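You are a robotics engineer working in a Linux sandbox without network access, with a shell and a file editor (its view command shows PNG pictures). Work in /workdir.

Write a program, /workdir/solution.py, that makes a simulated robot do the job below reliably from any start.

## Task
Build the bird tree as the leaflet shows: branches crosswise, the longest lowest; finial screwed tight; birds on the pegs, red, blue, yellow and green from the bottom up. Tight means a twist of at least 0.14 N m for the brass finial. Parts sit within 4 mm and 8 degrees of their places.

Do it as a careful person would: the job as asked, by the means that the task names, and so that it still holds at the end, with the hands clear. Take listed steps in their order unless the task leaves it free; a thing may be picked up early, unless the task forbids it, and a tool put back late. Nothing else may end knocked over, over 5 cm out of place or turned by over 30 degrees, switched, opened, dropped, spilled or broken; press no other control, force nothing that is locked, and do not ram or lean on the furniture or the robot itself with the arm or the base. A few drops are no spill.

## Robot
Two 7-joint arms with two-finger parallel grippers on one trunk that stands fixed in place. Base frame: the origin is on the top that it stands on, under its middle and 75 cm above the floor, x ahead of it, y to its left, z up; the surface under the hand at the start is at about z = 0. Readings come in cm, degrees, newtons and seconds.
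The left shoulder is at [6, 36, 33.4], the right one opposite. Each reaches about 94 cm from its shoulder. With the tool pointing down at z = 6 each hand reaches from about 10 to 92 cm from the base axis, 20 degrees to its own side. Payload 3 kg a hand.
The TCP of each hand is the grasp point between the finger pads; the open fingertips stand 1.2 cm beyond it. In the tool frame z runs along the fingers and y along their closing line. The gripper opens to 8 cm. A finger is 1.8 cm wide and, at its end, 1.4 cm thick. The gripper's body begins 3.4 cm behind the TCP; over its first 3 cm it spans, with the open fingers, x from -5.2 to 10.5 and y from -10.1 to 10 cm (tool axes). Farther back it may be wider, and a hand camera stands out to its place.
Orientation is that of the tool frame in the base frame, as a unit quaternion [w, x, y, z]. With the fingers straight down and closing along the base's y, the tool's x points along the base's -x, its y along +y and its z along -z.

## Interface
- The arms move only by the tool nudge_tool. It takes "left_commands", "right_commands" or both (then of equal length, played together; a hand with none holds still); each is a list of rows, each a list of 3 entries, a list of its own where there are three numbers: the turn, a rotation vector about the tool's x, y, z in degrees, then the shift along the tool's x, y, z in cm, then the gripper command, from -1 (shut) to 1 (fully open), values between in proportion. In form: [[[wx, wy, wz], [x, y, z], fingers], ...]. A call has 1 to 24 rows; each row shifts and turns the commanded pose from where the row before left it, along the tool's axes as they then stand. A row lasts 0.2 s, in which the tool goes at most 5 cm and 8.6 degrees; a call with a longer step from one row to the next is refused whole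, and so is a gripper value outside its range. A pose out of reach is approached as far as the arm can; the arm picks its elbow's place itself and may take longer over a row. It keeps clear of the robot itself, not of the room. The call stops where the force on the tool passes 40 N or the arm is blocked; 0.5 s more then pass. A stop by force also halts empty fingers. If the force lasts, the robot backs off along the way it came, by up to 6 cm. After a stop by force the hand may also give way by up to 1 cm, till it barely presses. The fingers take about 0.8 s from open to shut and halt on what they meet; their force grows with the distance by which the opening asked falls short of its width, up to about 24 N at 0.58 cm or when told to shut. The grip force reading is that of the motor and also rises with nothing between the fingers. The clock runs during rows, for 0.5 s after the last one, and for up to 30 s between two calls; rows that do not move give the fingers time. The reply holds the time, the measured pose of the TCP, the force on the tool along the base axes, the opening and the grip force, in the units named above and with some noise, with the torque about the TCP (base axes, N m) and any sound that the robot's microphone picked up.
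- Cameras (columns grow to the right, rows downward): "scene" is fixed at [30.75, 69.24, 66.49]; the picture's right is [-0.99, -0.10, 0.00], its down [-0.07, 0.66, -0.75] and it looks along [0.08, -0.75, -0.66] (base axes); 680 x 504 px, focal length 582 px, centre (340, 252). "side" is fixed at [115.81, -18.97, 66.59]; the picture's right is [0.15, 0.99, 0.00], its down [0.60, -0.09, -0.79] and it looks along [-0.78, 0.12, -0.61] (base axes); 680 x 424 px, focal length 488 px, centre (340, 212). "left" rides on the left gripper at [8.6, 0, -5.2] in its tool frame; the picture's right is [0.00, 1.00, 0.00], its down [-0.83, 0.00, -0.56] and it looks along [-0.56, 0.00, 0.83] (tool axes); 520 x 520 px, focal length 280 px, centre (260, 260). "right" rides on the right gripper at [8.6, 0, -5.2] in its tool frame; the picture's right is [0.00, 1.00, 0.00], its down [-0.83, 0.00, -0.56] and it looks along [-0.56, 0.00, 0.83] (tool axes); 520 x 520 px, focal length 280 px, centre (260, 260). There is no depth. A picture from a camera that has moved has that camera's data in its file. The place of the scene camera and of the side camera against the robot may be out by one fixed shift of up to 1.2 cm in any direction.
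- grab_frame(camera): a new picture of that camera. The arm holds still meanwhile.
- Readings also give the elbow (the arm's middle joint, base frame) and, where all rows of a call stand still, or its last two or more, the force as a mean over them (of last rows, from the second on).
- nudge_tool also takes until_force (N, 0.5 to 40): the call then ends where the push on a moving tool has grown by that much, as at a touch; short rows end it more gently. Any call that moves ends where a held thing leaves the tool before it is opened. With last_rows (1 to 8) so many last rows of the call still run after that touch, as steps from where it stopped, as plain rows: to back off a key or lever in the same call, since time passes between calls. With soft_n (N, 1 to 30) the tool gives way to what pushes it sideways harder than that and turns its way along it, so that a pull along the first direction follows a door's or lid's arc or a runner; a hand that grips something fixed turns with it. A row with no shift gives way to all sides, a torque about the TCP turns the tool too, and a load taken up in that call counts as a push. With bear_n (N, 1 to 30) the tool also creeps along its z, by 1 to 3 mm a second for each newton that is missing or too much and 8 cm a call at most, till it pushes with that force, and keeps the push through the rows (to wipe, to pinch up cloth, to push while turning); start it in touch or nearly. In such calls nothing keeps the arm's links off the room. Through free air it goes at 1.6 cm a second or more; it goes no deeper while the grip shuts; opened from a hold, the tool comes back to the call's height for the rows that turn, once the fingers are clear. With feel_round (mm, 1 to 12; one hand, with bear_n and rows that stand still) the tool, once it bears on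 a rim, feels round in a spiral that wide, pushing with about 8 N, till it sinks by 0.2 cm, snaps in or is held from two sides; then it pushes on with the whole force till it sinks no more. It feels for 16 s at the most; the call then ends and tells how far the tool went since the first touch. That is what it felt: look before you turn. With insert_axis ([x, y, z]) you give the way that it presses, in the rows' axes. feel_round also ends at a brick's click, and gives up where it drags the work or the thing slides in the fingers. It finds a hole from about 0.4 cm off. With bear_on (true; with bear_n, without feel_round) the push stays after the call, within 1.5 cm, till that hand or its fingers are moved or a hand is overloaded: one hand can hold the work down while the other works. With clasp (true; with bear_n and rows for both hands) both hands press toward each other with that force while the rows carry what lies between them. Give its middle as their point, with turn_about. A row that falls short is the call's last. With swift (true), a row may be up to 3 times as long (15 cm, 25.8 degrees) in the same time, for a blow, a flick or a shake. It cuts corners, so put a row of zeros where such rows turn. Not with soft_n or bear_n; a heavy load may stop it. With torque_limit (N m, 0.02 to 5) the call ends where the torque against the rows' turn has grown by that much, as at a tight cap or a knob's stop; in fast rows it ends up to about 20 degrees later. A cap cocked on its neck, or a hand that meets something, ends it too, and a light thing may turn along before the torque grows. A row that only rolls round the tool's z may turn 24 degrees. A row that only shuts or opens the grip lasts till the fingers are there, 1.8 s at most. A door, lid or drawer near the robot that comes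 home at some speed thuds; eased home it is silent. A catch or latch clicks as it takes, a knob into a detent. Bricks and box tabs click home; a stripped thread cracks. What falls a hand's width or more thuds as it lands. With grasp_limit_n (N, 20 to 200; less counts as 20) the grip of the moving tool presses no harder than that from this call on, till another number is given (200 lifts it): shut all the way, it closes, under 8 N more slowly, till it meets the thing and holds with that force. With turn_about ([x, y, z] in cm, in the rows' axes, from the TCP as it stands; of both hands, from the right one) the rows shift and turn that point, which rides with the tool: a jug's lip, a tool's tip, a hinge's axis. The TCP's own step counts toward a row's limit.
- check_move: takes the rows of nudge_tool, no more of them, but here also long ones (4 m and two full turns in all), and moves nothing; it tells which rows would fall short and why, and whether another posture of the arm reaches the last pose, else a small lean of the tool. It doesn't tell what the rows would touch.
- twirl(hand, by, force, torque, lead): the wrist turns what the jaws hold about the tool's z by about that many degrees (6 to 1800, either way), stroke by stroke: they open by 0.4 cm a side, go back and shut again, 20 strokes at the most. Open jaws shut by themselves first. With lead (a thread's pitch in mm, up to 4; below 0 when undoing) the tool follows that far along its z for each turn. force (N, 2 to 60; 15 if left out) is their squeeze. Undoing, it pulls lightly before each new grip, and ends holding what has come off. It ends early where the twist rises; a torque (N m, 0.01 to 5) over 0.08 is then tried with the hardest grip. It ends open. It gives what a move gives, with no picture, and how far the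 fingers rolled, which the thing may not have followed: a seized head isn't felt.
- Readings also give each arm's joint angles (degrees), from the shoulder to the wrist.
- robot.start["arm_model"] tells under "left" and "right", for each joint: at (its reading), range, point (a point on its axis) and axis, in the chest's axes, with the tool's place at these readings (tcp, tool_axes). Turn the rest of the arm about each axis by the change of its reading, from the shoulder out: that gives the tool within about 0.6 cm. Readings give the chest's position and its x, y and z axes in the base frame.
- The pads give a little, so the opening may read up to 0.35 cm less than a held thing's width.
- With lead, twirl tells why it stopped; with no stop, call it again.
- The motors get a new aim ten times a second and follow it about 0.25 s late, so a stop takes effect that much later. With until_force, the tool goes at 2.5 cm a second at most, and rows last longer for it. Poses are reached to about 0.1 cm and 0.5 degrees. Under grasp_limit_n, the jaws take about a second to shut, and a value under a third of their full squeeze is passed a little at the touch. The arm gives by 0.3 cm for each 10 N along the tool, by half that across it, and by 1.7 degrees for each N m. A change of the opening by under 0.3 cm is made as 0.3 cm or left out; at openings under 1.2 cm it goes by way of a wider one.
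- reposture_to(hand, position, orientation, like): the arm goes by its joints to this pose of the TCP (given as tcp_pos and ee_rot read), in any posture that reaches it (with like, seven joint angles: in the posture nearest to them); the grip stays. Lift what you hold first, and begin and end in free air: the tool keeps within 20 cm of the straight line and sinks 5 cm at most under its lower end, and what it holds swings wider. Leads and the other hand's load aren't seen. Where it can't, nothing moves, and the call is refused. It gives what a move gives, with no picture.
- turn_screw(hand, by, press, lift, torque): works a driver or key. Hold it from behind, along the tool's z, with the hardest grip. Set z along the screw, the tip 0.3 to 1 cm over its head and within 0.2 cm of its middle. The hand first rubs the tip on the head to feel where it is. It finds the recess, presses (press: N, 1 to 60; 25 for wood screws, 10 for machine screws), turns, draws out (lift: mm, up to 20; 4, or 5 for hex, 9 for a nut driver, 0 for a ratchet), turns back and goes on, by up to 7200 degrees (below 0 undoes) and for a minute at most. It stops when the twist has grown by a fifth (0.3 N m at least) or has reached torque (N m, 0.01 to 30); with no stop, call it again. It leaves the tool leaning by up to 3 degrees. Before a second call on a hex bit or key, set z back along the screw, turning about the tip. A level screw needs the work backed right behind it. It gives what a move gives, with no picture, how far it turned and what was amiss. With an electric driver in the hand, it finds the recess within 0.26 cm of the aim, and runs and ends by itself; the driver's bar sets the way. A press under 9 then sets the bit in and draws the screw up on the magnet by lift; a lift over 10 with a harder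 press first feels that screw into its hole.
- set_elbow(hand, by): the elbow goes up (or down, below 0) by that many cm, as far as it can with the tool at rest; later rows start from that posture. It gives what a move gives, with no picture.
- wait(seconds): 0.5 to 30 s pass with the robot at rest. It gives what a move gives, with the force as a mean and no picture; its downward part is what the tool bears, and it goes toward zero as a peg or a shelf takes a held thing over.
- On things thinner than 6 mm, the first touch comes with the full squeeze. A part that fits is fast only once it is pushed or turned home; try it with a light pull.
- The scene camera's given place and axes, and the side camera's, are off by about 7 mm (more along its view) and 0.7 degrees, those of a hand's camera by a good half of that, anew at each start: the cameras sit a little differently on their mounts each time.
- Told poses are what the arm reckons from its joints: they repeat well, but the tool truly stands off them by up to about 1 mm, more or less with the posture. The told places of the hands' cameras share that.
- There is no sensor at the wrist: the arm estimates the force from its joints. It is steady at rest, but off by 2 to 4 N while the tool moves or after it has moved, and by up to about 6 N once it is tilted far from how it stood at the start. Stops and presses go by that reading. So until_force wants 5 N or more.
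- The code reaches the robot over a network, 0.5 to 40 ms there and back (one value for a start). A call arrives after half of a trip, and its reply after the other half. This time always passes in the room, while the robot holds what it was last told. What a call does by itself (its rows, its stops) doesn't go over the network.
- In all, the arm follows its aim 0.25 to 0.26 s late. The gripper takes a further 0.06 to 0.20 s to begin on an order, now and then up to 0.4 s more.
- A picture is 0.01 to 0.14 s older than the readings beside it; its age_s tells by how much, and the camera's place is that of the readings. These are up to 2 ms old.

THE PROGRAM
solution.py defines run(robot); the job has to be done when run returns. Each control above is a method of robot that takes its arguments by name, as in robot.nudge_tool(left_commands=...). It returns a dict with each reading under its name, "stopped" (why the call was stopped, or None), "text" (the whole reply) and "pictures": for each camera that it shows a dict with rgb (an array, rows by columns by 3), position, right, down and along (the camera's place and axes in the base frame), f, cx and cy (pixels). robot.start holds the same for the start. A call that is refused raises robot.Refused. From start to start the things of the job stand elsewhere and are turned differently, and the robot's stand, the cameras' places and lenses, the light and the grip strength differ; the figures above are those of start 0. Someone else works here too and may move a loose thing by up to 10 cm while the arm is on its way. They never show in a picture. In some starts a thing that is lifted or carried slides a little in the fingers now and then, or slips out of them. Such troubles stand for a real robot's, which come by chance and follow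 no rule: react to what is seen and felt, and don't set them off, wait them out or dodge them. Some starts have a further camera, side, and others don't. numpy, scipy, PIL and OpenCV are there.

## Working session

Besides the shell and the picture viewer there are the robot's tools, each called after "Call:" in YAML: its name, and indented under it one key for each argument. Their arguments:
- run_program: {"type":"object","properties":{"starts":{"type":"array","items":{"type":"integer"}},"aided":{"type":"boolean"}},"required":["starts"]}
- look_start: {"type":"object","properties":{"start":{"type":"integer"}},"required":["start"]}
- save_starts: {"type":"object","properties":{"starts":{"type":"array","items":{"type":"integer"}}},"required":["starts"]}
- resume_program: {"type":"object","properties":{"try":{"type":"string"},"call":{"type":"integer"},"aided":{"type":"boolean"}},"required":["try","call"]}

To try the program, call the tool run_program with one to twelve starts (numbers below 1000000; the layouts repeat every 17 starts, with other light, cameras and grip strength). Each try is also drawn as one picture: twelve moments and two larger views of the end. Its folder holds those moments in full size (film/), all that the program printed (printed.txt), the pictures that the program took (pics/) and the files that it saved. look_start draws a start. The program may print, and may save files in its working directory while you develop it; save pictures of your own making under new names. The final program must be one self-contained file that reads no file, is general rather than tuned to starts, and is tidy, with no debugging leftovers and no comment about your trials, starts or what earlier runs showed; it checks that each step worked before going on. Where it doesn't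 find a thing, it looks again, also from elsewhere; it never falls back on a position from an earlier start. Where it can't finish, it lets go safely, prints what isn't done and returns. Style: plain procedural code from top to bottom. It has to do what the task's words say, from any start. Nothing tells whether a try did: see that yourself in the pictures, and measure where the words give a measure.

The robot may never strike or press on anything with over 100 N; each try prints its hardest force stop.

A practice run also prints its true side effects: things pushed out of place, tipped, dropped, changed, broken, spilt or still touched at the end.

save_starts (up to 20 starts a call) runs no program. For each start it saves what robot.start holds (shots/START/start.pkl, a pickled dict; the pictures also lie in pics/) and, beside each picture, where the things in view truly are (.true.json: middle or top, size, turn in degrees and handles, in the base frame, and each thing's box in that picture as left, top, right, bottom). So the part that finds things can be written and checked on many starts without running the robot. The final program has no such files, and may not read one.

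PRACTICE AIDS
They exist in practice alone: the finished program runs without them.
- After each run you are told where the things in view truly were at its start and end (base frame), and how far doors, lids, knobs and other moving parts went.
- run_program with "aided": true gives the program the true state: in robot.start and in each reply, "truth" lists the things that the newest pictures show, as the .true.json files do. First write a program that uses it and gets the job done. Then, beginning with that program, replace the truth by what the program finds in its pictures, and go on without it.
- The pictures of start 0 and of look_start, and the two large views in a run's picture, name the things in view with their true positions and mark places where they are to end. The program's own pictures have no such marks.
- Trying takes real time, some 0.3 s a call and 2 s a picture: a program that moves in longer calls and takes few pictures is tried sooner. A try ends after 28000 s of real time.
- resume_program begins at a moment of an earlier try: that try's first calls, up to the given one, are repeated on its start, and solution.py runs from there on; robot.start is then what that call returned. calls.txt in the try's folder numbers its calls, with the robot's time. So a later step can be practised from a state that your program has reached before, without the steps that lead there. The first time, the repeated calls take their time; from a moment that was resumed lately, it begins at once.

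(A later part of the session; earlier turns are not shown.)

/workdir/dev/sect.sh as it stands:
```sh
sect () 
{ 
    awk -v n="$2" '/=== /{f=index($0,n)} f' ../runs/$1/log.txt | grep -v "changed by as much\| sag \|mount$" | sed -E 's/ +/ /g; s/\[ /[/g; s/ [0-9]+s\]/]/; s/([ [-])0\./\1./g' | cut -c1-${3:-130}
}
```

Call:
run_program:
  starts: [110,111,112,113,114,115,116,117,118,119,120,121]

```text
start 110: the program ran to its end; ended at 1225 s after 714 calls; force stops 0; side effects: none; picture: runs/040_start110/film.png
truly, at the start (base frame, cm): square tree stem middle [41.7, -44.0, 2.5], turned -102.0 degrees; wooden spacer middle [65.2, -5.1, 2.8], turned -163.0 degrees; perching bird middle [67.4, -11.1, 1.9], turned 37.0 degrees; perching bird middle [36.5, 9.1, 1.9], turned 129.0 degrees; perching bird middle [52.3, 24.7, 3.1], turned -172.0 degrees; wooden spacer middle [65.8, 0.8, 2.8], turned -80.0 degrees; long branch middle [52.3, -41.5, 2.2], turned 90.0 degrees; perching bird middle [59.7, -1.7, 3.1], turned -102.0 degrees; longest branch middle [47.0, -47.0, 2.2], turned 90.0 degrees; wooden spacer middle [61.9, 15.0, 2.8], turned -156.0 degrees; perching bird middle [43.7, 3.3, 3.1], turned 41.0 degrees; perching bird middle [63.0, 22.2, 3.1], turned 112.0 degrees; perching bird middle [43.6, 9.6, 3.1], turned 79.0 degrees; wooden spacer middle [56.4, 18.7, 2.8], turned 86.0 degrees; shortest branch middle [65.8, -28.1, 2.2], turned 145.0 degrees; perching bird middle [57.1, 9.5, 3.1], turned -69.0 degrees
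truly, at the end (base frame, cm): square tree stem middle [52.5, -16.9, 11.8], turned -91.0 degrees; wooden spacer middle [52.5, -16.9, 14.0], turned -167.0 degrees; perching bird middle [51.8, -27.3, 10.0], turned 91.0 degrees; perching bird middle [52.3, -6.6, 10.0], turned 90.0 degrees; perching bird middle [43.3, -16.8, 14.2], turned 91.0 degrees; wooden spacer middle [52.5, -16.9, 18.1], turned -110.0 degrees; long branch middle [52.6, -17.0, 12.3], turned 179.0 degrees; perching bird middle [60.9, -17.2, 14.2], turned 90.0 degrees; longest branch middle [52.5, -16.9, 8.1], turned -91.0 degrees; wooden spacer middle [52.4, -17.0, 9.8], turned -93.0 degrees; perching bird middle [52.0, -23.4, 18.4], turned 89.0 degrees; perching bird middle [52.2, -10.6, 18.4], turned 89.0 degrees; perching bird middle [56.8, -17.0, 22.6], turned 90.0 degrees; wooden spacer middle [52.5, -17.0, 5.6], turned 13.0 degrees; shortest branch middle [52.5, -16.9, 20.7], turned 179.0 degrees; perching bird middle [47.3, -16.9, 22.6], turned 90.0 degrees
first red bird: the left arm refused a move
first red bird: the left arm refused a move
first red bird: the left arm refused a move
first red bird: the left arm refused a move
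first red bird: the left arm refused a move
first red bird: the left arm refused a move
first red bird: the left arm refused a move
first red bird: the left arm refused a move
first red bird: the left arm refused a move
first red bird: the left arm refused a move
first red bird: the left arm refused a move
first red bird: the left arm refused a move
first red bird: the left arm refused a move
first red bird: the left arm refused a move
first red bird: the left arm refused a move
first red bird: the left arm refused a move
first red bird: the left arm refused a move
first red bird: the left arm refused a move
first red bird: the left arm refused a move
first red bird: the left arm refused a move
The bird tree is built.

start 111: the program ran to its end; ended at 1201 s after 650 calls; force stops 0; side effects: none; picture: runs/040_start111/film.png
truly, at the start (base frame, cm): square tree stem middle [41.7, -44.0, 2.5], turned -79.0 degrees; wooden spacer middle [69.6, -6.7, 1.4], turned -107.0 degrees; perching bird middle [43.6, -3.3, 3.1], turned 65.0 degrees; perching bird middle [50.2, 25.8, 3.1], turned -173.0 degrees; perching bird middle [42.7, 17.8, 3.1], turned -165.0 degrees; wooden spacer middle [68.4, 8.0, 1.4], turned -88.0 degrees; long branch middle [52.3, -41.5, 2.2], turned 90.0 degrees; perching bird middle [58.5, -0.9, 3.1], turned -171.0 degrees; longest branch middle [47.0, -47.0, 2.2], turned 90.0 degrees; wooden spacer middle [45.3, 25.0, 2.8], turned -21.0 degrees; perching bird middle [43.7, 3.3, 3.1], turned 41.0 degrees; perching bird middle [69.6, 22.3, 1.9], turned -170.0 degrees; perching bird middle [33.8, 9.7, 1.4], turned -86.0 degrees; wooden spacer middle [56.5, 17.0, 2.8], turned -168.0 degrees; shortest branch middle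 [62.0, -29.5, 2.2], turned -13.0 degrees; perching bird middle [67.8, -14.6, 1.9], turned 169.0 degrees
truly, at the end (base frame, cm): square tree stem middle [52.5, -17.0, 11.8], turned -91.0 degrees; wooden spacer middle [52.5, -17.0, 9.8], turned -97.0 degrees; perching bird middle [52.1, -27.3, 10.0], turned 90.0 degrees; perching bird middle [52.1, -6.8, 10.0], turned 90.0 degrees; perching bird middle [60.9, -17.1, 14.2], turned 90.0 degrees; wooden spacer middle [52.5, -17.0, 5.6], turned 66.0 degrees; long branch middle [52.5, -17.0, 12.3], turned 179.0 degrees; perching bird middle [43.4, -16.9, 14.2], turned 91.0 degrees; longest branch middle [52.5, -17.0, 8.1], turned -90.0 degrees; wooden spacer middle [52.5, -17.0, 18.1], turned -110.0 degrees; perching bird middle [52.0, -23.4, 18.4], turned 91.0 degrees; perching bird middle [52.2, -10.6, 18.4], turned 91.0 degrees; perching bird middle [47.4, -16.9, 22.6], turned 86.0 degrees; wooden spacer middle [52.5, -17.0, 14.0], turned 140.0 degrees; shortest branch middle [52.6, -17.0, 20.7], turned -1.0 degrees; perching bird middle [57.0, -17.1, 22.6], turned 90.0 degrees
The bird tree is built.

start 112: the program ran to its end; ended at 1148 s after 632 calls; force stops 0; side effects: none; picture: runs/040_start112/film.png
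truly, at the start (base frame, cm): square tree stem middle [41.7, -44.0, 2.5], turned -93.0 degrees; wooden spacer middle [69.8, 5.1, 1.4], turned -79.0 degrees; perching bird middle [62.0, -1.0, 3.1], turned -25.0 degrees; perching bird middle [35.3, 17.8, 1.9], turned -65.0 degrees; perching bird middle [60.8, 12.2, 3.1], turned -146.0 degrees; wooden spacer middle [62.9, -12.5, 2.8], turned 11.0 degrees; long branch middle [52.3, -41.5, 2.2], turned 90.0 degrees; perching bird middle [47.1, 3.6, 3.1], turned 90.0 degrees; longest branch middle [47.0, -47.0, 2.2], turned 90.0 degrees; wooden spacer middle [67.5, 17.3, 1.6], turned -94.0 degrees; perching bird middle [70.2, 10.0, 1.1], turned -132.0 degrees; perching bird middle [54.3, 19.3, 3.1], turned -148.0 degrees; perching bird middle [49.9, 10.7, 3.1], turned 2.0 degrees; wooden spacer middle [46.9, 24.8, 2.8], turned 108.0 degrees; shortest branch middle [67.7, -45.1, 1.4], turned -91.0 degrees; perching bird middle [69.5, -4.8, 1.9], turned 65.0 degrees
truly, at the end (base frame, cm): square tree stem middle [52.5, -17.1, 11.8], turned -90.0 degrees; wooden spacer middle [52.5, -17.1, 5.6], turned 140.0 degrees; perching bird middle [52.2, -6.8, 10.0], turned 90.0 degrees; perching bird middle [51.8, -27.3, 10.0], turned 90.0 degrees; perching bird middle [60.8, -17.1, 14.2], turned 91.0 degrees; wooden spacer middle [52.5, -17.1, 9.8], turned 65.0 degrees; long branch middle [52.4, -17.1, 12.3], turned 180.0 degrees; perching bird middle [43.3, -17.0, 14.2], turned 90.0 degrees; longest branch middle [52.5, -17.0, 8.1], turned -91.0 degrees; wooden spacer middle [52.5, -17.2, 18.1], turned -144.0 degrees; perching bird middle [51.9, -23.6, 18.4], turned 90.0 degrees; perching bird middle [52.1, -10.8, 18.4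], turned 88.0 degrees; perching bird middle [47.3, -17.2, 22.6], turned 90.0 degrees; wooden spacer middle [52.4, -17.1, 14.0], turned 45.0 degrees; shortest branch middle [52.4, -17.1, 20.7], turned 180.0 degrees; perching bird middle [56.8, -17.2, 22.6], turned 90.0 degrees
The bird tree is built.

start 113: the program ran to its end; ended at 1321 s after 690 calls; force stops 0; side effects: none; picture: runs/040_start113/film.png
truly, at the start (base frame, cm): square tree stem middle [41.7, -44.0, 2.5], turned -99.0 degrees; wooden spacer middle [67.7, 8.9, 1.4], turned -86.0 degrees; perching bird middle [43.6, -3.3, 3.1], turned 65.0 degrees; perching bird middle [51.6, 9.3, 3.1], turned 115.0 degrees; perching bird middle [65.8, 14.5, 3.1], turned -34.0 degrees; wooden spacer middle [36.2, 3.4, 2.0], turned 85.0 degrees; long branch middle [52.3, -41.5, 2.2], turned 90.0 degrees; perching bird middle [61.8, -6.7, 3.1], turned -5.0 degrees; longest branch middle [47.0, -47.0, 2.2], turned 90.0 degrees; wooden spacer middle [64.0, 23.3, 2.8], turned 151.0 degrees; perching bird middle [62.9, 1.4, 3.1], turned 24.0 degrees; perching bird middle [42.9, 25.6, 3.1], turned -69.0 degrees; perching bird middle [35.6, 12.4, 1.9], turned -84.0 degrees; wooden spacer middle [45.7, 19.2, 2.8], turned -6.0 degrees; shortest branch middle [33.9, -50.0, 1.0], turned 127.0 degrees; perching bird middle [52.0, 2.0, 3.1], turned 102.0 degrees
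truly, at the end (base frame, cm): square tree stem middle [52.5, -17.0, 11.8], turned 90.0 degrees; wooden spacer middle [52.6, -16.9, 5.6], turned 89.0 degrees; perching bird middle [52.3, -6.7, 10.0], turned 90.0 degrees; perching bird middle [51.9, -27.3, 10.0], turned 92.0 degrees; perching bird middle [60.9, -17.1, 14.2], turned 90.0 degrees; wooden spacer middle [52.5, -17.0, 9.8], turned 35.0 degrees; long branch middle [52.5, -17.0, 12.3], turned 0.0 degrees; perching bird middle [43.3, -17.0, 14.2], turned 90.0 degrees; longest branch middle [52.5, -17.0, 8.1], turned -91.0 degrees; wooden spacer middle [52.5, -17.0, 14.0], turned 89.0 degrees; perching bird middle [52.1, -10.6, 18.4], turned 90.0 degrees; perching bird middle [52.1, -23.3, 18.4], turned 89.0 degrees; perching bird middle [47.3, -17.0, 22.6], turned 90.0 degrees; wooden spacer middle [52.6, -17.0, 18.1], turned -52.0 degrees; shortest branch middle [52.5, -17.0, 20.7], turned 180.0 degrees; perching bird middle [56.8, -17.0, 22.6], turned 91.0 degrees
finial: it slipped out of the fingers
The bird tree is built.

start 114: the program ran to its end; ended at 1308 s after 786 calls; force stops 0; side effects: none; picture: runs/040_start114/film.png
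truly, at the start (base frame, cm): square tree stem middle [41.7, -44.0, 2.5], turned -66.0 degrees; wooden spacer middle [63.3, -12.4, 2.8], turned -69.0 degrees; perching bird middle [49.4, 5.5, 3.1], turned -24.0 degrees; perching bird middle [48.3, 26.5, 3.1], turned -54.0 degrees; perching bird middle [40.9, 23.3, 3.1], turned 91.0 degrees; wooden spacer middle [70.1, -10.0, 1.6], turned 131.0 degrees; long branch middle [52.3, -41.5, 2.2], turned 90.0 degrees; perching bird middle [67.7, 3.8, 1.9], turned -16.0 degrees; longest branch middle [47.0, -47.0, 2.2], turned 90.0 degrees; wooden spacer middle [57.4, 22.5, 2.8], turned -102.0 degrees; perching bird middle [70.3, -1.1, 1.1], turned -134.0 degrees; perching bird middle [40.9, 17.2, 3.1], turned -169.0 degrees; perching bird middle [39.4, 10.6, 3.1], turned -29.0 degrees; wooden spacer middle [68.3, 20.2, 1.6], turned -84.0 degrees; shortest branch middle [64.8, -44.4, 2.2], turned -109.0 degrees; perching bird middle [51.8, -3.1, 3.1], turned 29.0 degrees
truly, at the end (base frame, cm): square tree stem middle [52.5, -17.0, 11.8], turned -90.0 degrees; wooden spacer middle [52.5, -17.0, 18.1], turned -43.0 degrees; perching bird middle [51.9, -27.2, 10.0], turned 89.0 degrees; perching bird middle [52.3, -6.6, 10.0], turned 90.0 degrees; perching bird middle [60.9, -17.1, 14.2], turned 92.0 degrees; wooden spacer middle [52.6, -17.0, 14.0], turned 135.0 degrees; long branch middle [52.5, -17.0, 12.3], turned 180.0 degrees; perching bird middle [43.3, -17.0, 14.2], turned 90.0 degrees; longest branch middle [52.5, -17.0, 8.1], turned -91.0 degrees; wooden spacer middle [52.6, -17.0, 5.6], turned -44.0 degrees; perching bird middle [52.1, -23.4, 18.4], turned 90.0 degrees; perching bird middle [52.2, -10.7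, 18.4], turned 89.0 degrees; perching bird middle [56.9, -17.0, 22.6], turned 90.0 degrees; wooden spacer middle [52.6, -17.0, 9.8], turned 173.0 degrees; shortest branch middle [52.5, -17.0, 20.7], turned 180.0 degrees; perching bird middle [47.3, -17.0, 22.6], turned 89.0 degrees
stem: it would not go on
stem: it cannot go on as it is held
first red bird: it would not go on
first yellow bird: it lies otherwise than it did
first yellow bird: the jaws closed to 2.7 cm instead of 3.5 cm
The bird tree is built.

start 115: the program ran to its end; ended at 1313 s after 730 calls; force stops 0; side effects: none; picture: runs/040_start115/film.png
truly, at the start (base frame, cm): square tree stem middle [53.5, -29.9, 2.5], turned -48.0 degrees; wooden spacer middle [36.8, 26.0, 1.6], turned -114.0 degrees; perching bird middle [34.0, 11.2, 3.1], turned -126.0 degrees; perching bird middle [24.0, 14.1, 3.1], turned 35.0 degrees; perching bird middle [12.3, 22.5, 3.1], turned -37.0 degrees; wooden spacer middle [47.0, 15.3, 1.4], turned 133.0 degrees; long branch middle [47.7, -15.6, 2.2], turned -133.0 degrees; perching bird middle [28.9, 7.6, 3.1], turned 146.0 degrees; longest branch middle [59.4, -28.3, 2.2], turned 135.0 degrees; wooden spacer middle [25.0, 20.1, 2.8], turned 29.0 degrees; perching bird middle [40.7, 20.0, 1.9], turned 18.0 degrees; perching bird middle [16.6, 17.4, 3.1], turned -155.0 degrees; perching bird middle [17.0, 9.3, 3.1], turned 124.0 degrees; wooden spacer middle [26.0, 36.3, 1.6], turned -34.0 degrees; shortest branch middle [66.4, -5.2, 1.8], turned 83.0 degrees; perching bird middle [19.3, -4.4, 1.4], turned -43.0 degrees
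truly, at the end (base frame, cm): square tree stem middle [42.0, -3.1, 11.8], turned 135.0 degrees; wooden spacer middle [42.0, -3.1, 9.8], turned -135.0 degrees; perching bird middle [48.9, -10.8, 10.0], turned 135.0 degrees; perching bird middle [34.6, 3.9, 10.0], turned 135.0 degrees; perching bird middle [35.4, -9.7, 14.2], turned 136.0 degrees; wooden spacer middle [42.1, -3.2, 5.6], turned 112.0 degrees; long branch middle [42.0, -3.1, 12.3], turned -135.0 degrees; perching bird middle [47.9, 2.7, 14.2], turned 135.0 degrees; longest branch middle [42.0, -3.2, 8.1], turned 134.0 degrees; wooden spacer middle [42.0, -3.1, 18.1], turned -13.0 degrees; perching bird middle [37.2, 1.1, 18.4], turned 135.0 degrees; perching bird middle [46.1, -7.9, 18.4], turned 134.0 degrees; perching bird middle [38.3, -6.7, 22.6], turned 135.0 degrees; wooden spacer middle [42.0, -3.2, 14.0], turned -18.0 degrees; shortest branch middle [42.0, -3.1, 20.7], turned 45.0 degrees; perching bird middle [45.1, 0.0, 22.6], turned 135.0 degrees
first green bird: the hand met something on its way
first green bird: the hand met something on its way
first green bird: it lies otherwise than it did
The bird tree is built.

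start 116: the program ran to its end; ended at 1255 s after 668 calls; force stops 1, the hardest at 40 N; side effects: none; picture: runs/040_start116/film.png
truly, at the start (base frame, cm): square tree stem middle [41.7, -44.0, 2.5], turned -102.0 degrees; wooden spacer middle [59.4, -3.7, 2.8], turned -9.0 degrees; perching bird middle [45.8, -0.9, 3.1], turned 85.0 degrees; perching bird middle [52.1, 7.3, 3.1], turned -45.0 degrees; perching bird middle [49.5, 21.6, 3.1], turned 121.0 degrees; wooden spacer middle [63.8, 7.3, 2.8], turned 98.0 degrees; long branch middle [52.3, -41.5, 2.2], turned 90.0 degrees; perching bird middle [70.2, -3.2, 1.9], turned -140.0 degrees; longest branch middle [47.0, -47.0, 2.2], turned 90.0 degrees; wooden spacer middle [63.4, 17.5, 2.8], turned -11.0 degrees; perching bird middle [70.8, 2.5, 1.9], turned -75.0 degrees; perching bird middle [56.4, 19.7, 3.1], turned -127.0 degrees; perching bird middle [33.0, 7.0, 1.6], turned -83.0 degrees; wooden spacer middle [62.8, 24.6, 2.8], turned 155.0 degrees; shortest branch middle [65.3, -30.7, 2.2], turned -59.0 degrees; perching bird middle [71.1, -13.7, 1.6], turned 97.0 degrees
truly, at the end (base frame, cm): square tree stem middle [52.5, -17.0, 11.8], turned 89.0 degrees; wooden spacer middle [52.5, -17.0, 5.6], turned -41.0 degrees; perching bird middle [52.2, -6.7, 10.0], turned 90.0 degrees; perching bird middle [51.9, -27.4, 10.0], turned 90.0 degrees; perching bird middle [43.3, -16.9, 14.2], turned 89.0 degrees; wooden spacer middle [52.5, -17.0, 18.1], turned 70.0 degrees; long branch middle [52.5, -17.0, 12.3], turned -1.0 degrees; perching bird middle [60.9, -17.3, 14.2], turned 89.0 degrees; longest branch middle [52.5, -17.0, 8.1], turned -91.0 degrees; wooden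 spacer middle [52.5, -17.0, 9.8], turned 47.0 degrees; perching bird middle [52.0, -23.3, 18.4], turned 89.0 degrees; perching bird middle [52.1, -10.6, 18.4], turned 89.0 degrees; perching bird middle [47.3, -17.0, 22.6], turned 90.0 degrees; wooden spacer middle [52.5, -17.0, 14.0], turned 93.0 degrees; shortest branch middle [52.4, -17.0, 20.7], turned -1.0 degrees; perching bird middle [56.9, -17.1, 22.6], turned 91.0 degrees
15 cm branch: it is not where it was
The bird tree is built.

start 117: the program ran to its end; ended at 1194 s after 684 calls; force stops 0; side effects: none; picture: runs/040_start117/film.png
truly, at the start (base frame, cm): square tree stem middle [41.7, -44.0, 2.5], turned -95.0 degrees; wooden spacer middle [65.6, -1.9, 2.8], turned -38.0 degrees; perching bird middle [67.7, -9.5, 1.9], turned -170.0 degrees; perching bird middle [33.2, 7.5, 1.9], turned -106.0 degrees; perching bird middle [58.9, 11.4, 3.1], turned 39.0 degrees; wooden spacer middle [41.9, 2.7, 2.8], turned -133.0 degrees; long branch middle [52.3, -41.5, 2.2], turned 90.0 degrees; perching bird middle [65.6, 8.0, 3.1], turned 172.0 degrees; longest branch middle [47.0, -47.0, 2.2], turned 90.0 degrees; wooden spacer middle [35.9, 12.6, 1.4], turned 92.0 degrees; perching bird middle [47.3, 3.1, 3.1], turned -177.0 degrees; perching bird middle [49.5, 23.5, 3.1], turned -137.0 degrees; perching bird middle [46.9, 9.8, 3.1], turned 51.0 degrees; wooden spacer middle [65.0, 18.9, 2.8], turned 89.0 degrees; shortest branch middle [68.0, -27.4, 1.5], turned -100.0 degrees; perching bird middle [61.8, -10.7, 3.1], turned 153.0 degrees
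truly, at the end (base frame, cm): square tree stem middle [52.5, -17.0, 11.8], turned -90.0 degrees; wooden spacer middle [52.5, -17.1, 18.1], turned -39.0 degrees; perching bird middle [52.2, -6.8, 10.0], turned 89.0 degrees; perching bird middle [52.0, -27.3, 10.0], turned 89.0 degrees; perching bird middle [43.3, -16.9, 14.2], turned 91.0 degrees; wooden spacer middle [52.5, -17.1, 9.8], turned -72.0 degrees; long branch middle [52.5, -17.0, 12.3], turned 179.0 degrees; perching bird middle [60.8, -17.1, 14.2], turned 91.0 degrees; longest branch middle [52.5, -17.1, 8.1], turned -91.0 degrees; wooden spacer middle [52.5, -17.0, 5.6], turned 21.0 degrees; perching bird middle [51.9, -23.4, 18.4], turned 89.0 degrees; perching bird middle [52.1, -10.7, 18.4], turned 89.0 degrees; perching bird middle [47.3, -17.1, 22.6], turned 89.0 degrees; wooden spacer middle [52.5, -17.1, 14.0], turned -111.0 degrees; shortest branch middle [52.5, -17.1, 20.7], turned 180.0 degrees; perching bird middle [56.8, -17.1, 22.6], turned 90.0 degrees
spacer 3: stopped (left hand): the held thing left the tool; the commanded pose is now the measured one
first blue bird: it cannot go on as it is held
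The bird tree is built.

start 118: the program ran to its end; ended at 1246 s after 707 calls; force stops 0; side effects: none; picture: runs/040_start118/film.png
truly, at the start (base frame, cm): square tree stem middle [41.7, -44.0, 2.5], turned -82.0 degrees; wooden spacer middle [40.1, -1.7, 2.8], turned -174.0 degrees; perching bird middle [70.4, -13.2, 1.4], turned 63.0 degrees; perching bird middle [33.4, 13.5, 1.9], turned 133.0 degrees; perching bird middle [67.6, 13.5, 1.9], turned 159.0 degrees; wooden spacer middle [62.5, 3.8, 2.8], turned -179.0 degrees; long branch middle [52.3, -41.5, 2.2], turned 90.0 degrees; perching bird middle [58.4, -1.6, 3.1], turned -95.0 degrees; longest branch middle [47.0, -47.0, 2.2], turned 90.0 degrees; wooden spacer middle [59.0, 23.8, 2.8], turned -23.0 degrees; perching bird middle [67.7, 0.2, 1.9], turned 41.0 degrees; perching bird middle [70.1, 24.8, 1.7], turned 91.0 degrees; perching bird middle [35.2, 8.1, 1.9], turned -65.0 degrees; wooden spacer middle [48.9, 20.2, 2.8], turned 85.0 degrees; shortest branch middle [70.2, -44.0, 1.0], turned 74.0 degrees; perching bird middle [56.6, 3.2, 3.1], turned 172.0 degrees
truly, at the end (base frame, cm): square tree stem middle [52.5, -16.9, 11.8], turned -90.0 degrees; wooden spacer middle [52.6, -16.7, 18.1], turned -179.0 degrees; perching bird middle [52.4, -6.6, 10.0], turned 89.0 degrees; perching bird middle [51.8, -27.2, 10.0], turned 91.0 degrees; perching bird middle [43.3, -16.8, 14.2], turned 91.0 degrees; wooden spacer middle [52.6, -16.9, 14.0], turned 178.0 degrees; long branch middle [52.6, -16.9, 12.3], turned 179.0 degrees; perching bird middle [60.9, -17.1, 14.2], turned 90.0 degrees; longest branch middle [52.5, -16.9, 8.1], turned -92.0 degrees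; wooden spacer middle [52.5, -16.9, 9.8], turned -114.0 degrees; perching bird middle [52.1, -23.1, 18.4], turned 91.0 degrees; perching bird middle [52.2, -10.3, 18.4], turned 90.0 degrees; perching bird middle [47.4, -16.7, 22.6], turned 84.0 degrees; wooden spacer middle [52.5, -17.0, 5.6], turned 21.0 degrees; shortest branch middle [52.6, -16.7, 20.7], turned 0.0 degrees; perching bird middle [56.9, -16.8, 22.6], turned 90.0 degrees
first blue bird: stopped in row 4 (right hand): the held thing left the tool; the commanded pose is now the measured one
second blue bird: stopped (right hand): the held thing left the tool; the commanded pose is now the measured one
The bird tree is built.

start 119: the program ran to its end; ended at 1263 s after 706 calls; force stops 0; side effects: none; picture: runs/040_start119/film.png
truly, at the start (base frame, cm): square tree stem middle [53.5, -29.9, 2.5], turned -32.0 degrees; wooden spacer middle [48.6, 14.7, 1.4], turned -45.0 degrees; perching bird middle [26.1, 0.2, 3.1], turned 110.0 degrees; perching bird middle [22.8, 14.8, 3.1], turned 160.0 degrees; perching bird middle [9.6, 15.9, 3.1], turned 112.0 degrees; wooden spacer middle [33.2, 20.4, 2.8], turned -51.0 degrees; long branch middle [59.3, -20.6, 2.2], turned 135.0 degrees; perching bird middle [24.4, 5.9, 3.1], turned 135.0 degrees; longest branch middle [59.4, -28.3, 2.2], turned 135.0 degrees; wooden spacer middle [18.2, 25.0, 2.8], turned 161.0 degrees; perching bird middle [33.9, 12.1, 3.1], turned 51.0 degrees; perching bird middle [5.7, 11.4, 1.9], turned -58.0 degrees; perching bird middle [17.0, 9.3, 3.1], turned 124.0 degrees; wooden spacer middle [25.4, 31.3, 2.8], turned 140.0 degrees; shortest branch middle [58.2, 2.8, 1.0], turned 128.0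 degrees; perching bird middle [31.8, 6.1, 3.1], turned 74.0 degrees
truly, at the end (base frame, cm): square tree stem middle [42.1, -3.2, 11.8], turned 134.0 degrees; wooden spacer middle [42.1, -3.2, 5.6], turned -158.0 degrees; perching bird middle [34.7, 4.0, 10.0], turned 136.0 degrees; perching bird middle [48.9, -11.0, 10.0], turned 135.0 degrees; perching bird middle [48.0, 2.6, 14.2], turned 134.0 degrees; wooden spacer middle [42.2, -3.2, 18.1], turned -88.0 degrees; long branch middle [42.1, -3.2, 12.3], turned -136.0 degrees; perching bird middle [35.5, -9.6, 14.2], turned 136.0 degrees; longest branch middle [42.1, -3.2, 8.1], turned 133.0 degrees; wooden spacer middle [42.1, -3.2, 9.8], turned 105.0 degrees; perching bird middle [37.4, 1.0, 18.4], turned 135.0 degrees; perching bird middle [46.4, -8.1, 18.4], turned 135.0 degrees; perching bird middle [45.3, -0.1, 22.6], turned 135.0 degrees; wooden spacer middle [42.1, -3.2, 14.0], turned 34.0 degrees; shortest branch middle [42.2, -3.2, 20.7], turned -136.0 degrees; perching bird middle [38.4, -6.9, 22.6], turned 136.0 degrees
second red bird: the left arm refused a move
second red bird: the left arm refused a move
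first yellow bird: the hand met something on its way
The bird tree is built.

start 120: the program ran to its end; ended at 1098 s after 617 calls; force stops 0; side effects: none; picture: runs/040_start120/film.png
truly, at the start (base frame, cm): square tree stem middle [41.7, -44.0, 2.5], turned -103.0 degrees; wooden spacer middle [68.6, 2.6, 1.4], turned -96.0 degrees; perching bird middle [43.0, -0.5, 3.1], turned -18.0 degrees; perching bird middle [49.2, 9.9, 3.1], turned 157.0 degrees; perching bird middle [58.6, 17.4, 3.1], turned 49.0 degrees; wooden spacer middle [58.4, 1.5, 2.8], turned -32.0 degrees; long branch middle [52.3, -41.5, 2.2], turned 90.0 degrees; perching bird middle [65.8, -1.8, 3.1], turned -89.0 degrees; longest branch middle [47.0, -47.0, 2.2], turned 90.0 degrees; wooden spacer middle [69.7, 18.1, 1.4], turned 90.0 degrees; perching bird middle [57.8, 7.7, 3.1], turned -150.0 degrees; perching bird middle [47.6, 24.8, 3.1], turned 45.0 degrees; perching bird middle [35.7, 20.1, 1.9], turned -60.0 degrees; wooden spacer middle [52.7, 19.2, 2.8], turned 35.0 degrees; shortest branch middle [63.6, -34.7, 2.2], turned 90.0 degrees; perching bird middle [69.3, -7.6, 1.9], turned -180.0 degrees
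truly, at the end (base frame, cm): square tree stem middle [52.5, -17.0, 11.8], turned 89.0 degrees; wooden spacer middle [52.5, -17.0, 9.8], turned -41.0 degrees; perching bird middle [51.8, -27.3, 10.0], turned 90.0 degrees; perching bird middle [52.4, -6.8, 10.0], turned 90.0 degrees; perching bird middle [61.0, -17.4, 14.2], turned 90.0 degrees; wooden spacer middle [52.6, -16.9, 18.1], turned -53.0 degrees; long branch middle [52.6, -17.0, 12.3], turned 177.0 degrees; perching bird middle [43.3, -16.6, 14.2], turned 90.0 degrees; longest branch middle [52.5, -17.0, 8.1], turned -92.0 degrees; wooden spacer middle [52.5, -16.9, 5.6], turned 44.0 degrees; perching bird middle [52.0, -23.3, 18.4], turned 91.0 degrees; perching bird middle [52.3, -10.5, 18.4], turned 89.0 degrees; perching bird middle [57.0, -17.0, 22.6], turned 90.0 degrees; wooden spacer middle [52.6, -16.9, 14.0], turned 3.0 degrees; shortest branch middle [52.6, -16.9, 20.7], turned 179.0 degrees; perching bird middle [47.4, -16.8, 22.6], turned 90.0 degrees
The bird tree is built.

start 121: the program ran to its end; ended at 1372 s after 751 calls; force stops 0; side effects: none; picture: runs/040_start121/film.png
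truly, at the start (base frame, cm): square tree stem middle [41.7, -44.0, 2.5], turned -87.0 degrees; wooden spacer middle [59.5, -1.9, 2.8], turned -103.0 degrees; perching bird middle [34.2, 4.4, 1.1], turned 93.0 degrees; perching bird middle [51.6, 9.3, 3.1], turned 115.0 degrees; perching bird middle [70.6, 15.2, 1.1], turned -107.0 degrees; wooden spacer middle [64.6, 6.0, 2.8], turned -10.0 degrees; long branch middle [52.3, -41.5, 2.2], turned 90.0 degrees; perching bird middle [48.6, 2.2, 3.1], turned -8.0 degrees; longest branch middle [47.0, -47.0, 2.2], turned 90.0 degrees; wooden spacer middle [39.8, 21.9, 2.8], turned -14.0 degrees; perching bird middle [69.4, -3.7, 1.9], turned -17.0 degrees; perching bird middle [50.1, 19.2, 3.1], turned 134.0 degrees; perching bird middle [37.6, 8.1, 1.9], turned -165.0 degrees; wooden spacer middle [44.1, 11.7, 2.8], turned 26.0 degrees; shortest branch middle [67.8, -40.4, 1.9], turned -169.0 degrees; perching bird middle [61.9, -11.6, 3.1], turned -107.0 degrees
truly, at the end (base frame, cm): square tree stem middle [52.5, -17.0, 11.8], turned -91.0 degrees; wooden spacer middle [52.4, -17.0, 9.8], turned -65.0 degrees; perching bird middle [52.2, -6.7, 10.0], turned 90.0 degrees; perching bird middle [52.0, -27.3, 10.0], turned 90.0 degrees; perching bird middle [43.1, -16.9, 14.2], turned 90.0 degrees; wooden spacer middle [52.4, -16.9, 18.1], turned -43.0 degrees; long branch middle [52.4, -17.0, 12.3], turned -1.0 degrees; perching bird middle [60.8, -17.1, 14.2], turned 88.0 degrees; longest branch middle [52.5, -17.0, 8.1], turned -91.0 degrees; wooden spacer middle [52.4, -17.0, 14.0], turned -52.0 degrees; perching bird middle [51.9, -23.3, 18.4], turned 91.0 degrees; perching bird middle [52.1, -10.5,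 18.4], turned 89.0 degrees; perching bird middle [56.8, -16.9, 22.6], turned 90.0 degrees; wooden spacer middle [52.5, -17.0, 5.6], turned -61.0 degrees; shortest branch middle [52.4, -16.9, 20.7], turned 179.0 degrees; perching bird middle [47.2, -16.8, 22.6], turned 90.0 degrees
20 cm branch: stopped in row 3 (right hand): the held thing left the tool; the commanded pose is now the measured one
first red bird: it lies otherwise than it did
first blue bird: it is not where it was
first blue bird: the jaws closed to 3.6 cm instead of 2.8 cm
The bird tree is built.
```

```bash
cd /workdir/dev; python sm.py 040; grep -c leant ../runs/040*/log.txt; grep -h "passed its limit\|leant\|blocked" ../runs/040*/log.txt | cut -c1-200; . ./sect.sh; sect 040_start110 "first red bird" 200 | head -40
```

```text
040_start110 stem:2 sp1:2 23br:2 sp2:2 20br:2 sp3:3 15br:2 sp4:2 12br:2 finial:P1 1red:!!P!P!P!P!P!P!P!P!P!P!P!P!P!P! 2red:P1 1blue:1 2blue:P1 1yellow:1 2yellow:1 1green:1 2green:1 look ov:
040_start111 stem:2 sp1:2 23br:2 sp2:2 20br:2 sp3:2 15br:2 sp4:2 12br:2 finial:2 1red:1 2red:P1 1blue:1 2blue:1 1yellow:1 2yellow:1 1green:P1 2green:P1 look ov:
040_start112 stem:4 sp1:P2 23br:2 sp2:2 20br:2 sp3:2 15br:2 sp4:2 12br:2 finial:1 1red:1 2red:1 1blue:1 2blue:1 1yellow:P1 2yellow:1 1green:1 2green:1 look ov:
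040_start113 stem:2 sp1:2 23br:2 sp2:2 20br:2 sp3:2 15br:2 sp4:2 12br:2 finial:P2,!SP1 1red:1,? 2red:1 1blue:1 2blue:1 1yellow:1 2yellow:1 1green:1 2green:1 look ov:
040_start114 stem:36,!!PP2 sp1:2 23br:2 sp2:2 20br:2 sp3:2 15br:2 sp4:2 12br:2 finial:1 1red:1,!1 2red:1 1blue:1 2blue:P1 1yellow:!!1 2yellow:1 1green:1 2green:1 look ov:
040_start115 stem:3 sp1:2 23br:2 sp2:2 20br:2 sp3:2 15br:2 sp4:2 12br:2 finial:P2 1red:1 2red:1 1blue:P1 2blue:1 1yellow:1 2yellow:1 1green:P!!P!P1 2green:1 look ov:
040_start116 stem:3 sp1:2 23br:2 sp2:2 20br:2 sp3:2 15br:!S2 sp4:2 12br:2 finial:1 1red:1 2red:1 1blue:1 2blue:1 1yellow:1 2yellow:1 1green:PP1 2green:P1 look ov:
040_start117 stem:7 sp1:2 23br:2 sp2:P2 20br:2 sp3:!S2 15br:2 sp4:2 12br:2 finial:2 1red:1 2red:P1 1blue:!P1 2blue:1 1yellow:1 2yellow:1 1green:1 2green:1 look ov:
040_start118 stem:4 sp1:2 23br:2 sp2:2 20br:2 sp3:2 15br:2 sp4:2 12br:2 finial:1 1red:1 2red:1 1blue:!S1 2blue:P!S1 1yellow:PP1 2yellow:P1 1green:1 2green:1 look ov:
040_start119 stem:2 sp1:2 23br:2 sp2:2 20br:2 sp3:2 15br:2 sp4:2 12br:2 finial:1 1red:1 2red:P!!P1 1blue:1 2blue:P1 1yellow:!P1 2yellow:1 1green:1 2green:1 look ov:
040_start120 stem:2 sp1:2 23br:2 sp2:2 20br:2 sp3:2 15br:2 sp4:2 12br:2 finial:P2 1red:1 2red:1 1blue:1 2blue:1 1yellow:1 2yellow:1 1green:1 2green:1 look ov:
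040_start121 stem:4 sp1:2 23br:2 sp2:2 20br:!S2 sp3:2 15br:2 sp4:2 12br:2 finial:P1 1red:!PP1 2red:1 1blue:P!S!P1 2blue:P1 1yellow:1 2yellow:1 1green:1 2green:1 look ov:
../runs/040_start110/log.txt:0
../runs/040_start111/log.txt:0
../runs/040_start112/log.txt:0
../runs/040_start113/log.txt:0
../runs/040_start114/log.txt:0
../runs/040_start115/log.txt:0
../runs/040_start116/log.txt:0
../runs/040_start117/log.txt:0
../runs/040_start118/log.txt:2
../runs/040_start119/log.txt:0
../runs/040_start120/log.txt:0
../runs/040_start121/log.txt:0
[68 120s]    ! nudge_tool stopped in row 1 (right hand): the force on the tool passed its limit at 40 N (the readings are from after the 
[95 152s]    ! reposture_to  ['the right upper arm leant on something, up to 7 N']
[97 155s]    ! nudge_tool  ['the right upper arm leant on something, up to 7 N']
[358] === first red bird [-15.65 26.39 . ] lean 0 real 1875
[358] grasp left w3.5 g1.8 (-16.3 26.5 2.5 h-51 t-38 r-7) [2s]
[365] refit first red bird q0.80/0.80 moved [-.01 -. . ] rot 0 
[365] grasp left w3.5 g1.8 (-16.3 26.4 2.5 h-52 t-30 r-7) [3s]
[367] feel (-16.3 26.4 2.5 h-52 t-30 r-7) short .00 off [-. -.03 -.03] F [-1.8, .7, -.9] w5.33
[370] in hand q0.77 w3.33 d[-.03 .06 -.04] r[-.07 .01 -.25] 
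[370] seat (-.5 10.7 10.7 h-90 t-30 r-7) drop .0
[370] REFUSED reposture_to it found no way there; nothing moved left [7. -13. 25. 147. -145. -17. -52.] from [-35. 34. 59. 153. -144. 26. -79.]
[372] REFUSED reposture_to it found no way there; nothing moved left [31. 21. 10. 122. 51. 20. 81.] from [5. -14. 26. 148. -142. -17. -56.]
[372] REFUSED reposture_to it found no way there; nothing moved left [18. 4. 18. 135. -45. 1. 12.] from [5. -14. 26. 148. -142. -17. -56.]
[372] SETBACK first red bird: the left arm refused a move
[372] seat (-.5 10.7 10.7 h-90 t-30 r-7) drop .0
[372] REFUSED reposture_to it found no way there; nothing moved left [31. 21. 10. 122. 51. 20. 81.] from [5. -14. 26. 148. -142. -17. -56.]
[372] REFUSED reposture_to it found no way there; nothing moved left [18. 4. 18. 135. -45. 1. 12.] from [5. -14. 26. 148. -142. -17. -56.]
[372] SETBACK first red bird: the left arm refused a move
[372] seat None
[372] put_down
[372] REFUSED reposture_to it found no way there; nothing moved left [37. 27. -2. 129. -47. 10. -131.] from [5. -14. 26. 148. -142. -17. -56.]
[372] REFUSED reposture_to it found no way there; nothing moved left [21. 6. 12. 139. -94. -3. -94.] from [5. -14. 26. 148. -142. -17. -56.]
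[372] SETBACK first red bird: the left arm refused a move
[372] seat None
[372] put_down
[372] REFUSED reposture_to it found no way there; nothing moved left [23. 27. 8. 132. -35. 2. -176.] from [5. -14. 26. 148. -142. -17. -56.]
[372] REFUSED reposture_to it found no way there; nothing moved left [14. 7. 17. 140. -89. -8. -116.] from [5. -14. 26. 148. -142. -17. -56.]
[372] SETBACK first red bird: the left arm refused a move
[372] seat None
[372] put_down
[372] REFUSED reposture_to it found no way there; nothing moved left [24. 27. 13. 127. 79. 15. 47.] from [5. -14. 26. 148. -142. -17. -56.]
[372] REFUSED reposture_to it found no way there; nothing moved left [15. 7. 19. 138. -32. -1. -4.] from [5. -14. 26. 148. -142. -17. -56.]
[372] SETBACK first red bird: the left arm refused a move
[372] seat None
[372] put_down
[372] REFUSED reposture_to it found no way there; nothing moved left [34. 35. 4. 107. -9. 52. -47.] from [5. -14. 26. 148. -142. -17. -56.]
[372] REFUSED reposture_to it found no way there; nothing moved left [20. 10. 15. 127. -76. 18. -51.] from [5. -14. 26. 148. -142. -17. -56.]
[372] SETBACK first red bird: the left arm refused a move
[372] seat None
[372] put_down
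[372] REFUSED reposture_to it found no way there; nothing moved left [17. 5. 18. 119. -54. 32. -58.] from [5. -14. 26. 148. -142. -17. -56.]
[372] REFUSED reposture_to it found no way there; nothing moved left [11. -5. 22. 133. -98. 7. -57.] from [5. -14. 26. 148. -142. -17. -56.]
[372] SETBACK first red bird: the left arm refused a move
```

```bash
cd /workdir/dev; grep -h REFUSED ../runs/040*/log.txt | cut -c1-230 | awk '{$1="";$2="";print}' | sort | uniq -c | sort -rn | head -30; grep -n -B12 -A12 "passed its limit" ../runs/040_start116/log.txt | cut -c1-200
```

```text
      2   REFUSED reposture_to it found no way there; nothing moved left [ 37. 27. -2. 129. -47. 10. -131.] from [ 5. -14. 26. 148. -142. -17. -56.]
      2   REFUSED reposture_to it found no way there; nothing moved left [ 34. 35. 4. 107. -9. 52. -47.] from [ 5. -14. 26. 148. -142. -17. -56.]
      2   REFUSED reposture_to it found no way there; nothing moved left [ 33. 32. 5. 111. -11. 45. -75.] from [ 5. -14. 26. 148. -142. -17. -56.]
      2   REFUSED reposture_to it found no way there; nothing moved left [ 31. 21. 10. 122. 51. 20. 81.] from [ 5. -14. 26. 148. -142. -17. -56.]
      2   REFUSED reposture_to it found no way there; nothing moved left [ 25. 27. 10. 125. 35. 23. 61.] from [ 5. -14. 26. 148. -142. -17. -56.]
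      2   REFUSED reposture_to it found no way there; nothing moved left [ 24. 27. 13. 127. 79. 15. 47.] from [ 5. -14. 26. 148. -142. -17. -56.]
      2   REFUSED reposture_to it found no way there; nothing moved left [ 23. 27. 8. 132. -35. 2. -176.] from [ 5. -14. 26. 148. -142. -17. -56.]
      2   REFUSED reposture_to it found no way there; nothing moved left [ 21. 6. 12. 139. -94. -3. -94.] from [ 5. -14. 26. 148. -142. -17. -56.]
      2   REFUSED reposture_to it found no way there; nothing moved left [ 20. 10. 15. 127. -76. 18. -51.] from [ 5. -14. 26. 148. -142. -17. -56.]
      2   REFUSED reposture_to it found no way there; nothing moved left [ 19. 9. 15. 130. -77. 14. -65.] from [ 5. -14. 26. 148. -142. -17. -56.]
      2   REFUSED reposture_to it found no way there; nothing moved left [ 18. 4. 18. 135. -45. 1. 12.] from [ 5. -14. 26. 148. -142. -17. -56.]
      2   REFUSED reposture_to it found no way there; nothing moved left [ 17. 5. 18. 119. -54. 32. -58.] from [ 5. -14. 26. 148. -142. -17. -56.]
      2   REFUSED reposture_to it found no way there; nothing moved left [ 15. 7. 19. 138. -32. -1. -4.] from [ 5. -14. 26. 148. -142. -17. -56.]
      2   REFUSED reposture_to it found no way there; nothing moved left [ 15. 7. 18. 137. -54. 3. 2.] from [ 5. -14. 26. 148. -142. -17. -56.]
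      2   REFUSED reposture_to it found no way there; nothing moved left [ 14. 7. 17. 140. -89. -8. -116.] from [ 5. -14. 26. 148. -142. -17. -56.]
      2   REFUSED reposture_to it found no way there; nothing moved left [ 11. -5. 22. 133. -98. 7. -57.] from [ 5. -14. 26. 148. -142. -17. -56.]
      1   REFUSED reposture_to it found no way there; nothing moved left [17. 45. 16. 85. 74. 79. 53.] from [ 7. 46. 10. 93. -7. 49. -161.]
      1   REFUSED reposture_to it found no way there; nothing moved left [ 8. 4. 14. 140. -64. 19. -27.] from [ 5. -14. 26. 148. -142. -17. -56.]
      1   REFUSED reposture_to it found no way there; nothing moved left [ 7. -13. 25. 147. -145. -17. -52.] from [ -35. 34. 59. 153. -144. 26. -79.]
      1   REFUSED reposture_to it found no way there; nothing moved left [ 30. 15. 2. 145. -50. 41. -45.] from [ 5. -14. 26. 148. -142. -17. -56.]
      1   REFUSED reposture_to it found no way there; nothing moved left [ 29. 19. 2. 136. -30. 51. -37.] from [ 5. -14. 26. 148. -142. -17. -56.]
      1   REFUSED reposture_to it found no way there; nothing moved left [ 24. 22. 2. 130. -14. 58. -25.] from [ 5. -14. 26. 148. -142. -17. -56.]
      1   REFUSED reposture_to it found no way there; nothing moved left [ 18. 0. 14. 146. -96. 12. -51.] from [ 5. -14. 26. 148. -142. -17. -56.]
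      1   REFUSED reposture_to it found no way there; nothing moved left [ 17. 3. 14. 142. -86. 17. -46.] from [ 5. -14. 26. 148. -142. -17. -56.]
      1   REFUSED reposture_to it found no way there; nothing moved left [ 15. 4. 14. 139. -78. 20. -40.] from [ 5. -14. 26. 148. -142. -17. -56.]
      1   REFUSED reposture_to it found no way there; nothing moved left [ 13. 10. 9. 153. -117. 20. -46.] from [ 5. -14. 26. 148. -142. -17. -56.]
      1   REFUSED reposture_to it found no way there; nothing moved left [ 12. 21. 3. 132. 15. 56. 1.] from [ 5. -14. 26. 148. -142. -17. -56.]
      1   REFUSED reposture_to it found no way there; nothing moved left [ -68. 26. 84. 149. -138. 2. -97.] from [-44. 29. 65. 136. -90. 8. -58.]
      1   REFUSED reposture_to it found no way there; nothing moved left [ -68. 26. 84. 149. -138. 2. -97.] from [-23. 36. 49. 122. -45. 17. -17.]
      1   REFUSED reposture_to it found no way there; nothing moved left [ -68. 25. 84. 149. -139. 2. -95.] from [22. 47. 15. 95. 49. 32. 60.]
1-[59 76s] === stem [-10.83 -36.99   2.51] lean 90 real 310
2-[59 76s]   grasp right w1.2 g0.9 (-10.8 -26.9 3.0 h90 t10 r-8) [5s]
3-[64 114s]   refit stem q0.83/0.83 moved [ 0.02 -0.01 -0.02] rot 1 
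4-[64 114s]   grasp right w1.2 g1.1 (-10.7 -27.0 3.0 h90 t0 r-9) [1s]
5-[67 120s]   feel (-10.7 -27.0 3.0 h90 t0 r-9) short 0.00 off [-0.04  0.01  0.  ] F [1.1, 0.8, -0.2] w3.01
6:[68 120s]    ! nudge_tool stopped in row 1 (right hand): the force on the tool passed its limit at 40 N (the readings are from after the 
7-[70 124s]   in hand q0.76 w1.12 d[-0.    0.03 -0.02] r[-0.    0.23 -0.07] 
8-[70 124s]   mount
9-[70 124s]   seat (-0.0 -0.5 11.8 h90 t-90 r-0) drop 0.0
10-[76 132s]   in hand q0.91 w1.12 d[-0.    0.01 -0.  ] r[-0.    0.16 -0.04] 
11-[76 132s]   mate q0.97 d[ 0.07 -0.01 -0.01] r[0.   0.   0.01] 
12-[76 132s]   seat (0.0 -0.5 11.8 h90 t-90 r-0) drop 0.0
13-[80 136s]    ! nudge_tool stopped in row 6 (right hand): the force on the tool changed by as much as was asked; the commanded pose now l 
14-[80 138s]   feel (0.0 -0.5 12.9 h90 t-90 r-0) short 0.92 off [ 0.04 -0.03  0.92] F [0.1, 4.1, -0.5] w1.12
15-[83 142s]   feel (0.0 -0.5 12.9 h91 t-90 r-0) short 0.00 off [-0.02 -0.02  0.04] F [2.6, 4.4, -0.6] w1.12
16-[84 142s]   in hand q0.90 w1.12 d[-0.    0.01 -0.  ] r[-0.   -0.07 -0.23] 
17-[85 142s]    ! nudge_tool stopped in row 6 (right hand): the force on the tool changed by as much as was asked; the commanded pose now l 
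18-[85 145s]   feel (0.0 -0.5 11.5 h91 t-90 r-0) short 0.29 off [0.01 0.   0.29] F [0.7, 4.1, 0.1] w1.12
```

```bash
cd /workdir/dev; grep -n -B10 -A8 "leant" ../runs/040_start118/log.txt | cut -c1-200 | head -50; sed -n '88,100p' ../runs/040_start118/calls.txt | cut -c1-300
```

```text
14-[82 132s]    ! nudge_tool stopped in row 5 (right hand): the force on the tool changed by as much as was asked; the commanded pose now l 
15-[82 133s]   feel (0.0 0.5 12.8 h-89 t-80 r0) short 1.12 off [-0.01 -0.    1.12] F [-2.2, 2.2, 2.1] w1.12
16-[85 138s]   feel (-0.0 0.4 12.8 h-91 t-80 r0) short 0.00 off [ 0.02 -0.02 -0.07] F [-1.6, 0.9, 0.7] w1.14
17-[86 138s]   in hand q0.66 w1.14 d[0.1  0.01 0.01] r[-0.03  0.27 -0.15] 
18-[87 138s]    ! nudge_tool stopped in row 6 (right hand): the force on the tool changed by as much as was asked; the commanded pose now l 
19-[87 140s]   feel (-0.0 0.4 11.4 h-91 t-80 r0) short 0.44 off [ 0.01 -0.    0.44] F [-0.8, 0.9, 1.9] w1.12
20-[93 147s]   mate q0.92 d[-0.01 -0.02 -0.  ] r[0.  0.  0.1] 
21-[93 147s]   seated True q0.60 d[-0.01 -0.03 -0.06] r[-0.06  0.06  0.31] 
22-[93 147s] === spacer 1 [-3.6  37.19  1.2 ] lean 0 real 392
23-[93 147s]   grasp right w3.0 g0.5 (-4.0 37.4 3.8 h-30 t-52 r0) [12s]
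24:[95 152s]    ! reposture_to  ['the right upper arm leant on something, up to 7 N']
25:[97 155s]    ! nudge_tool  ['the right upper arm leant on something, up to 7 N']
26-[98 156s]   refit spacer 1 q0.91/0.91 moved [-0.02 -0.01 -0.  ] rot 0 
27-[98 156s]   grasp right w3.0 g0.5 (-4.0 37.4 3.8 h-30 t-52 r0) [1s]
28-[100 162s]   feel (-4.0 37.4 3.8 h-30 t-52 r0) short 0.00 off [ 0.02  0.04 -0.02] F [-1.3, 1.6, 2.8] w4.83
29-[103 164s]   in hand q0.74 w2.74 d[-0.02  0.01 -0.02] r[ 0.   -0.33  0.22] 
30-[103 164s]   mount
31-[103 164s]   seat (0.0 0.5 6.6 h-90 t-53 r0) drop 7.0
32-[107 169s]   in hand q0.74 w2.74 d[-0.01 -0.01  0.01] r[-0.11  0.02 -0.41] 
33-[107 169s]   mate q0.73 d[-0.02 -0.01 -0.03] r[ 0.27 -0.05  0.01] 
88 141.6 s nudge_tool
89 143.1 s nudge_tool
90 144.6 s reposture_to
91 144.6 s grab_frame
92 146.7 s reposture_to
93 146.7 s grab_frame
94 152.4 s nudge_tool
95 155.1 s reposture_to
96 155.1 s grab_frame
97 156.3 s nudge_tool
98 156.3 s grab_frame
99 158.4 s nudge_tool
100 161.6 s nudge_tool
```

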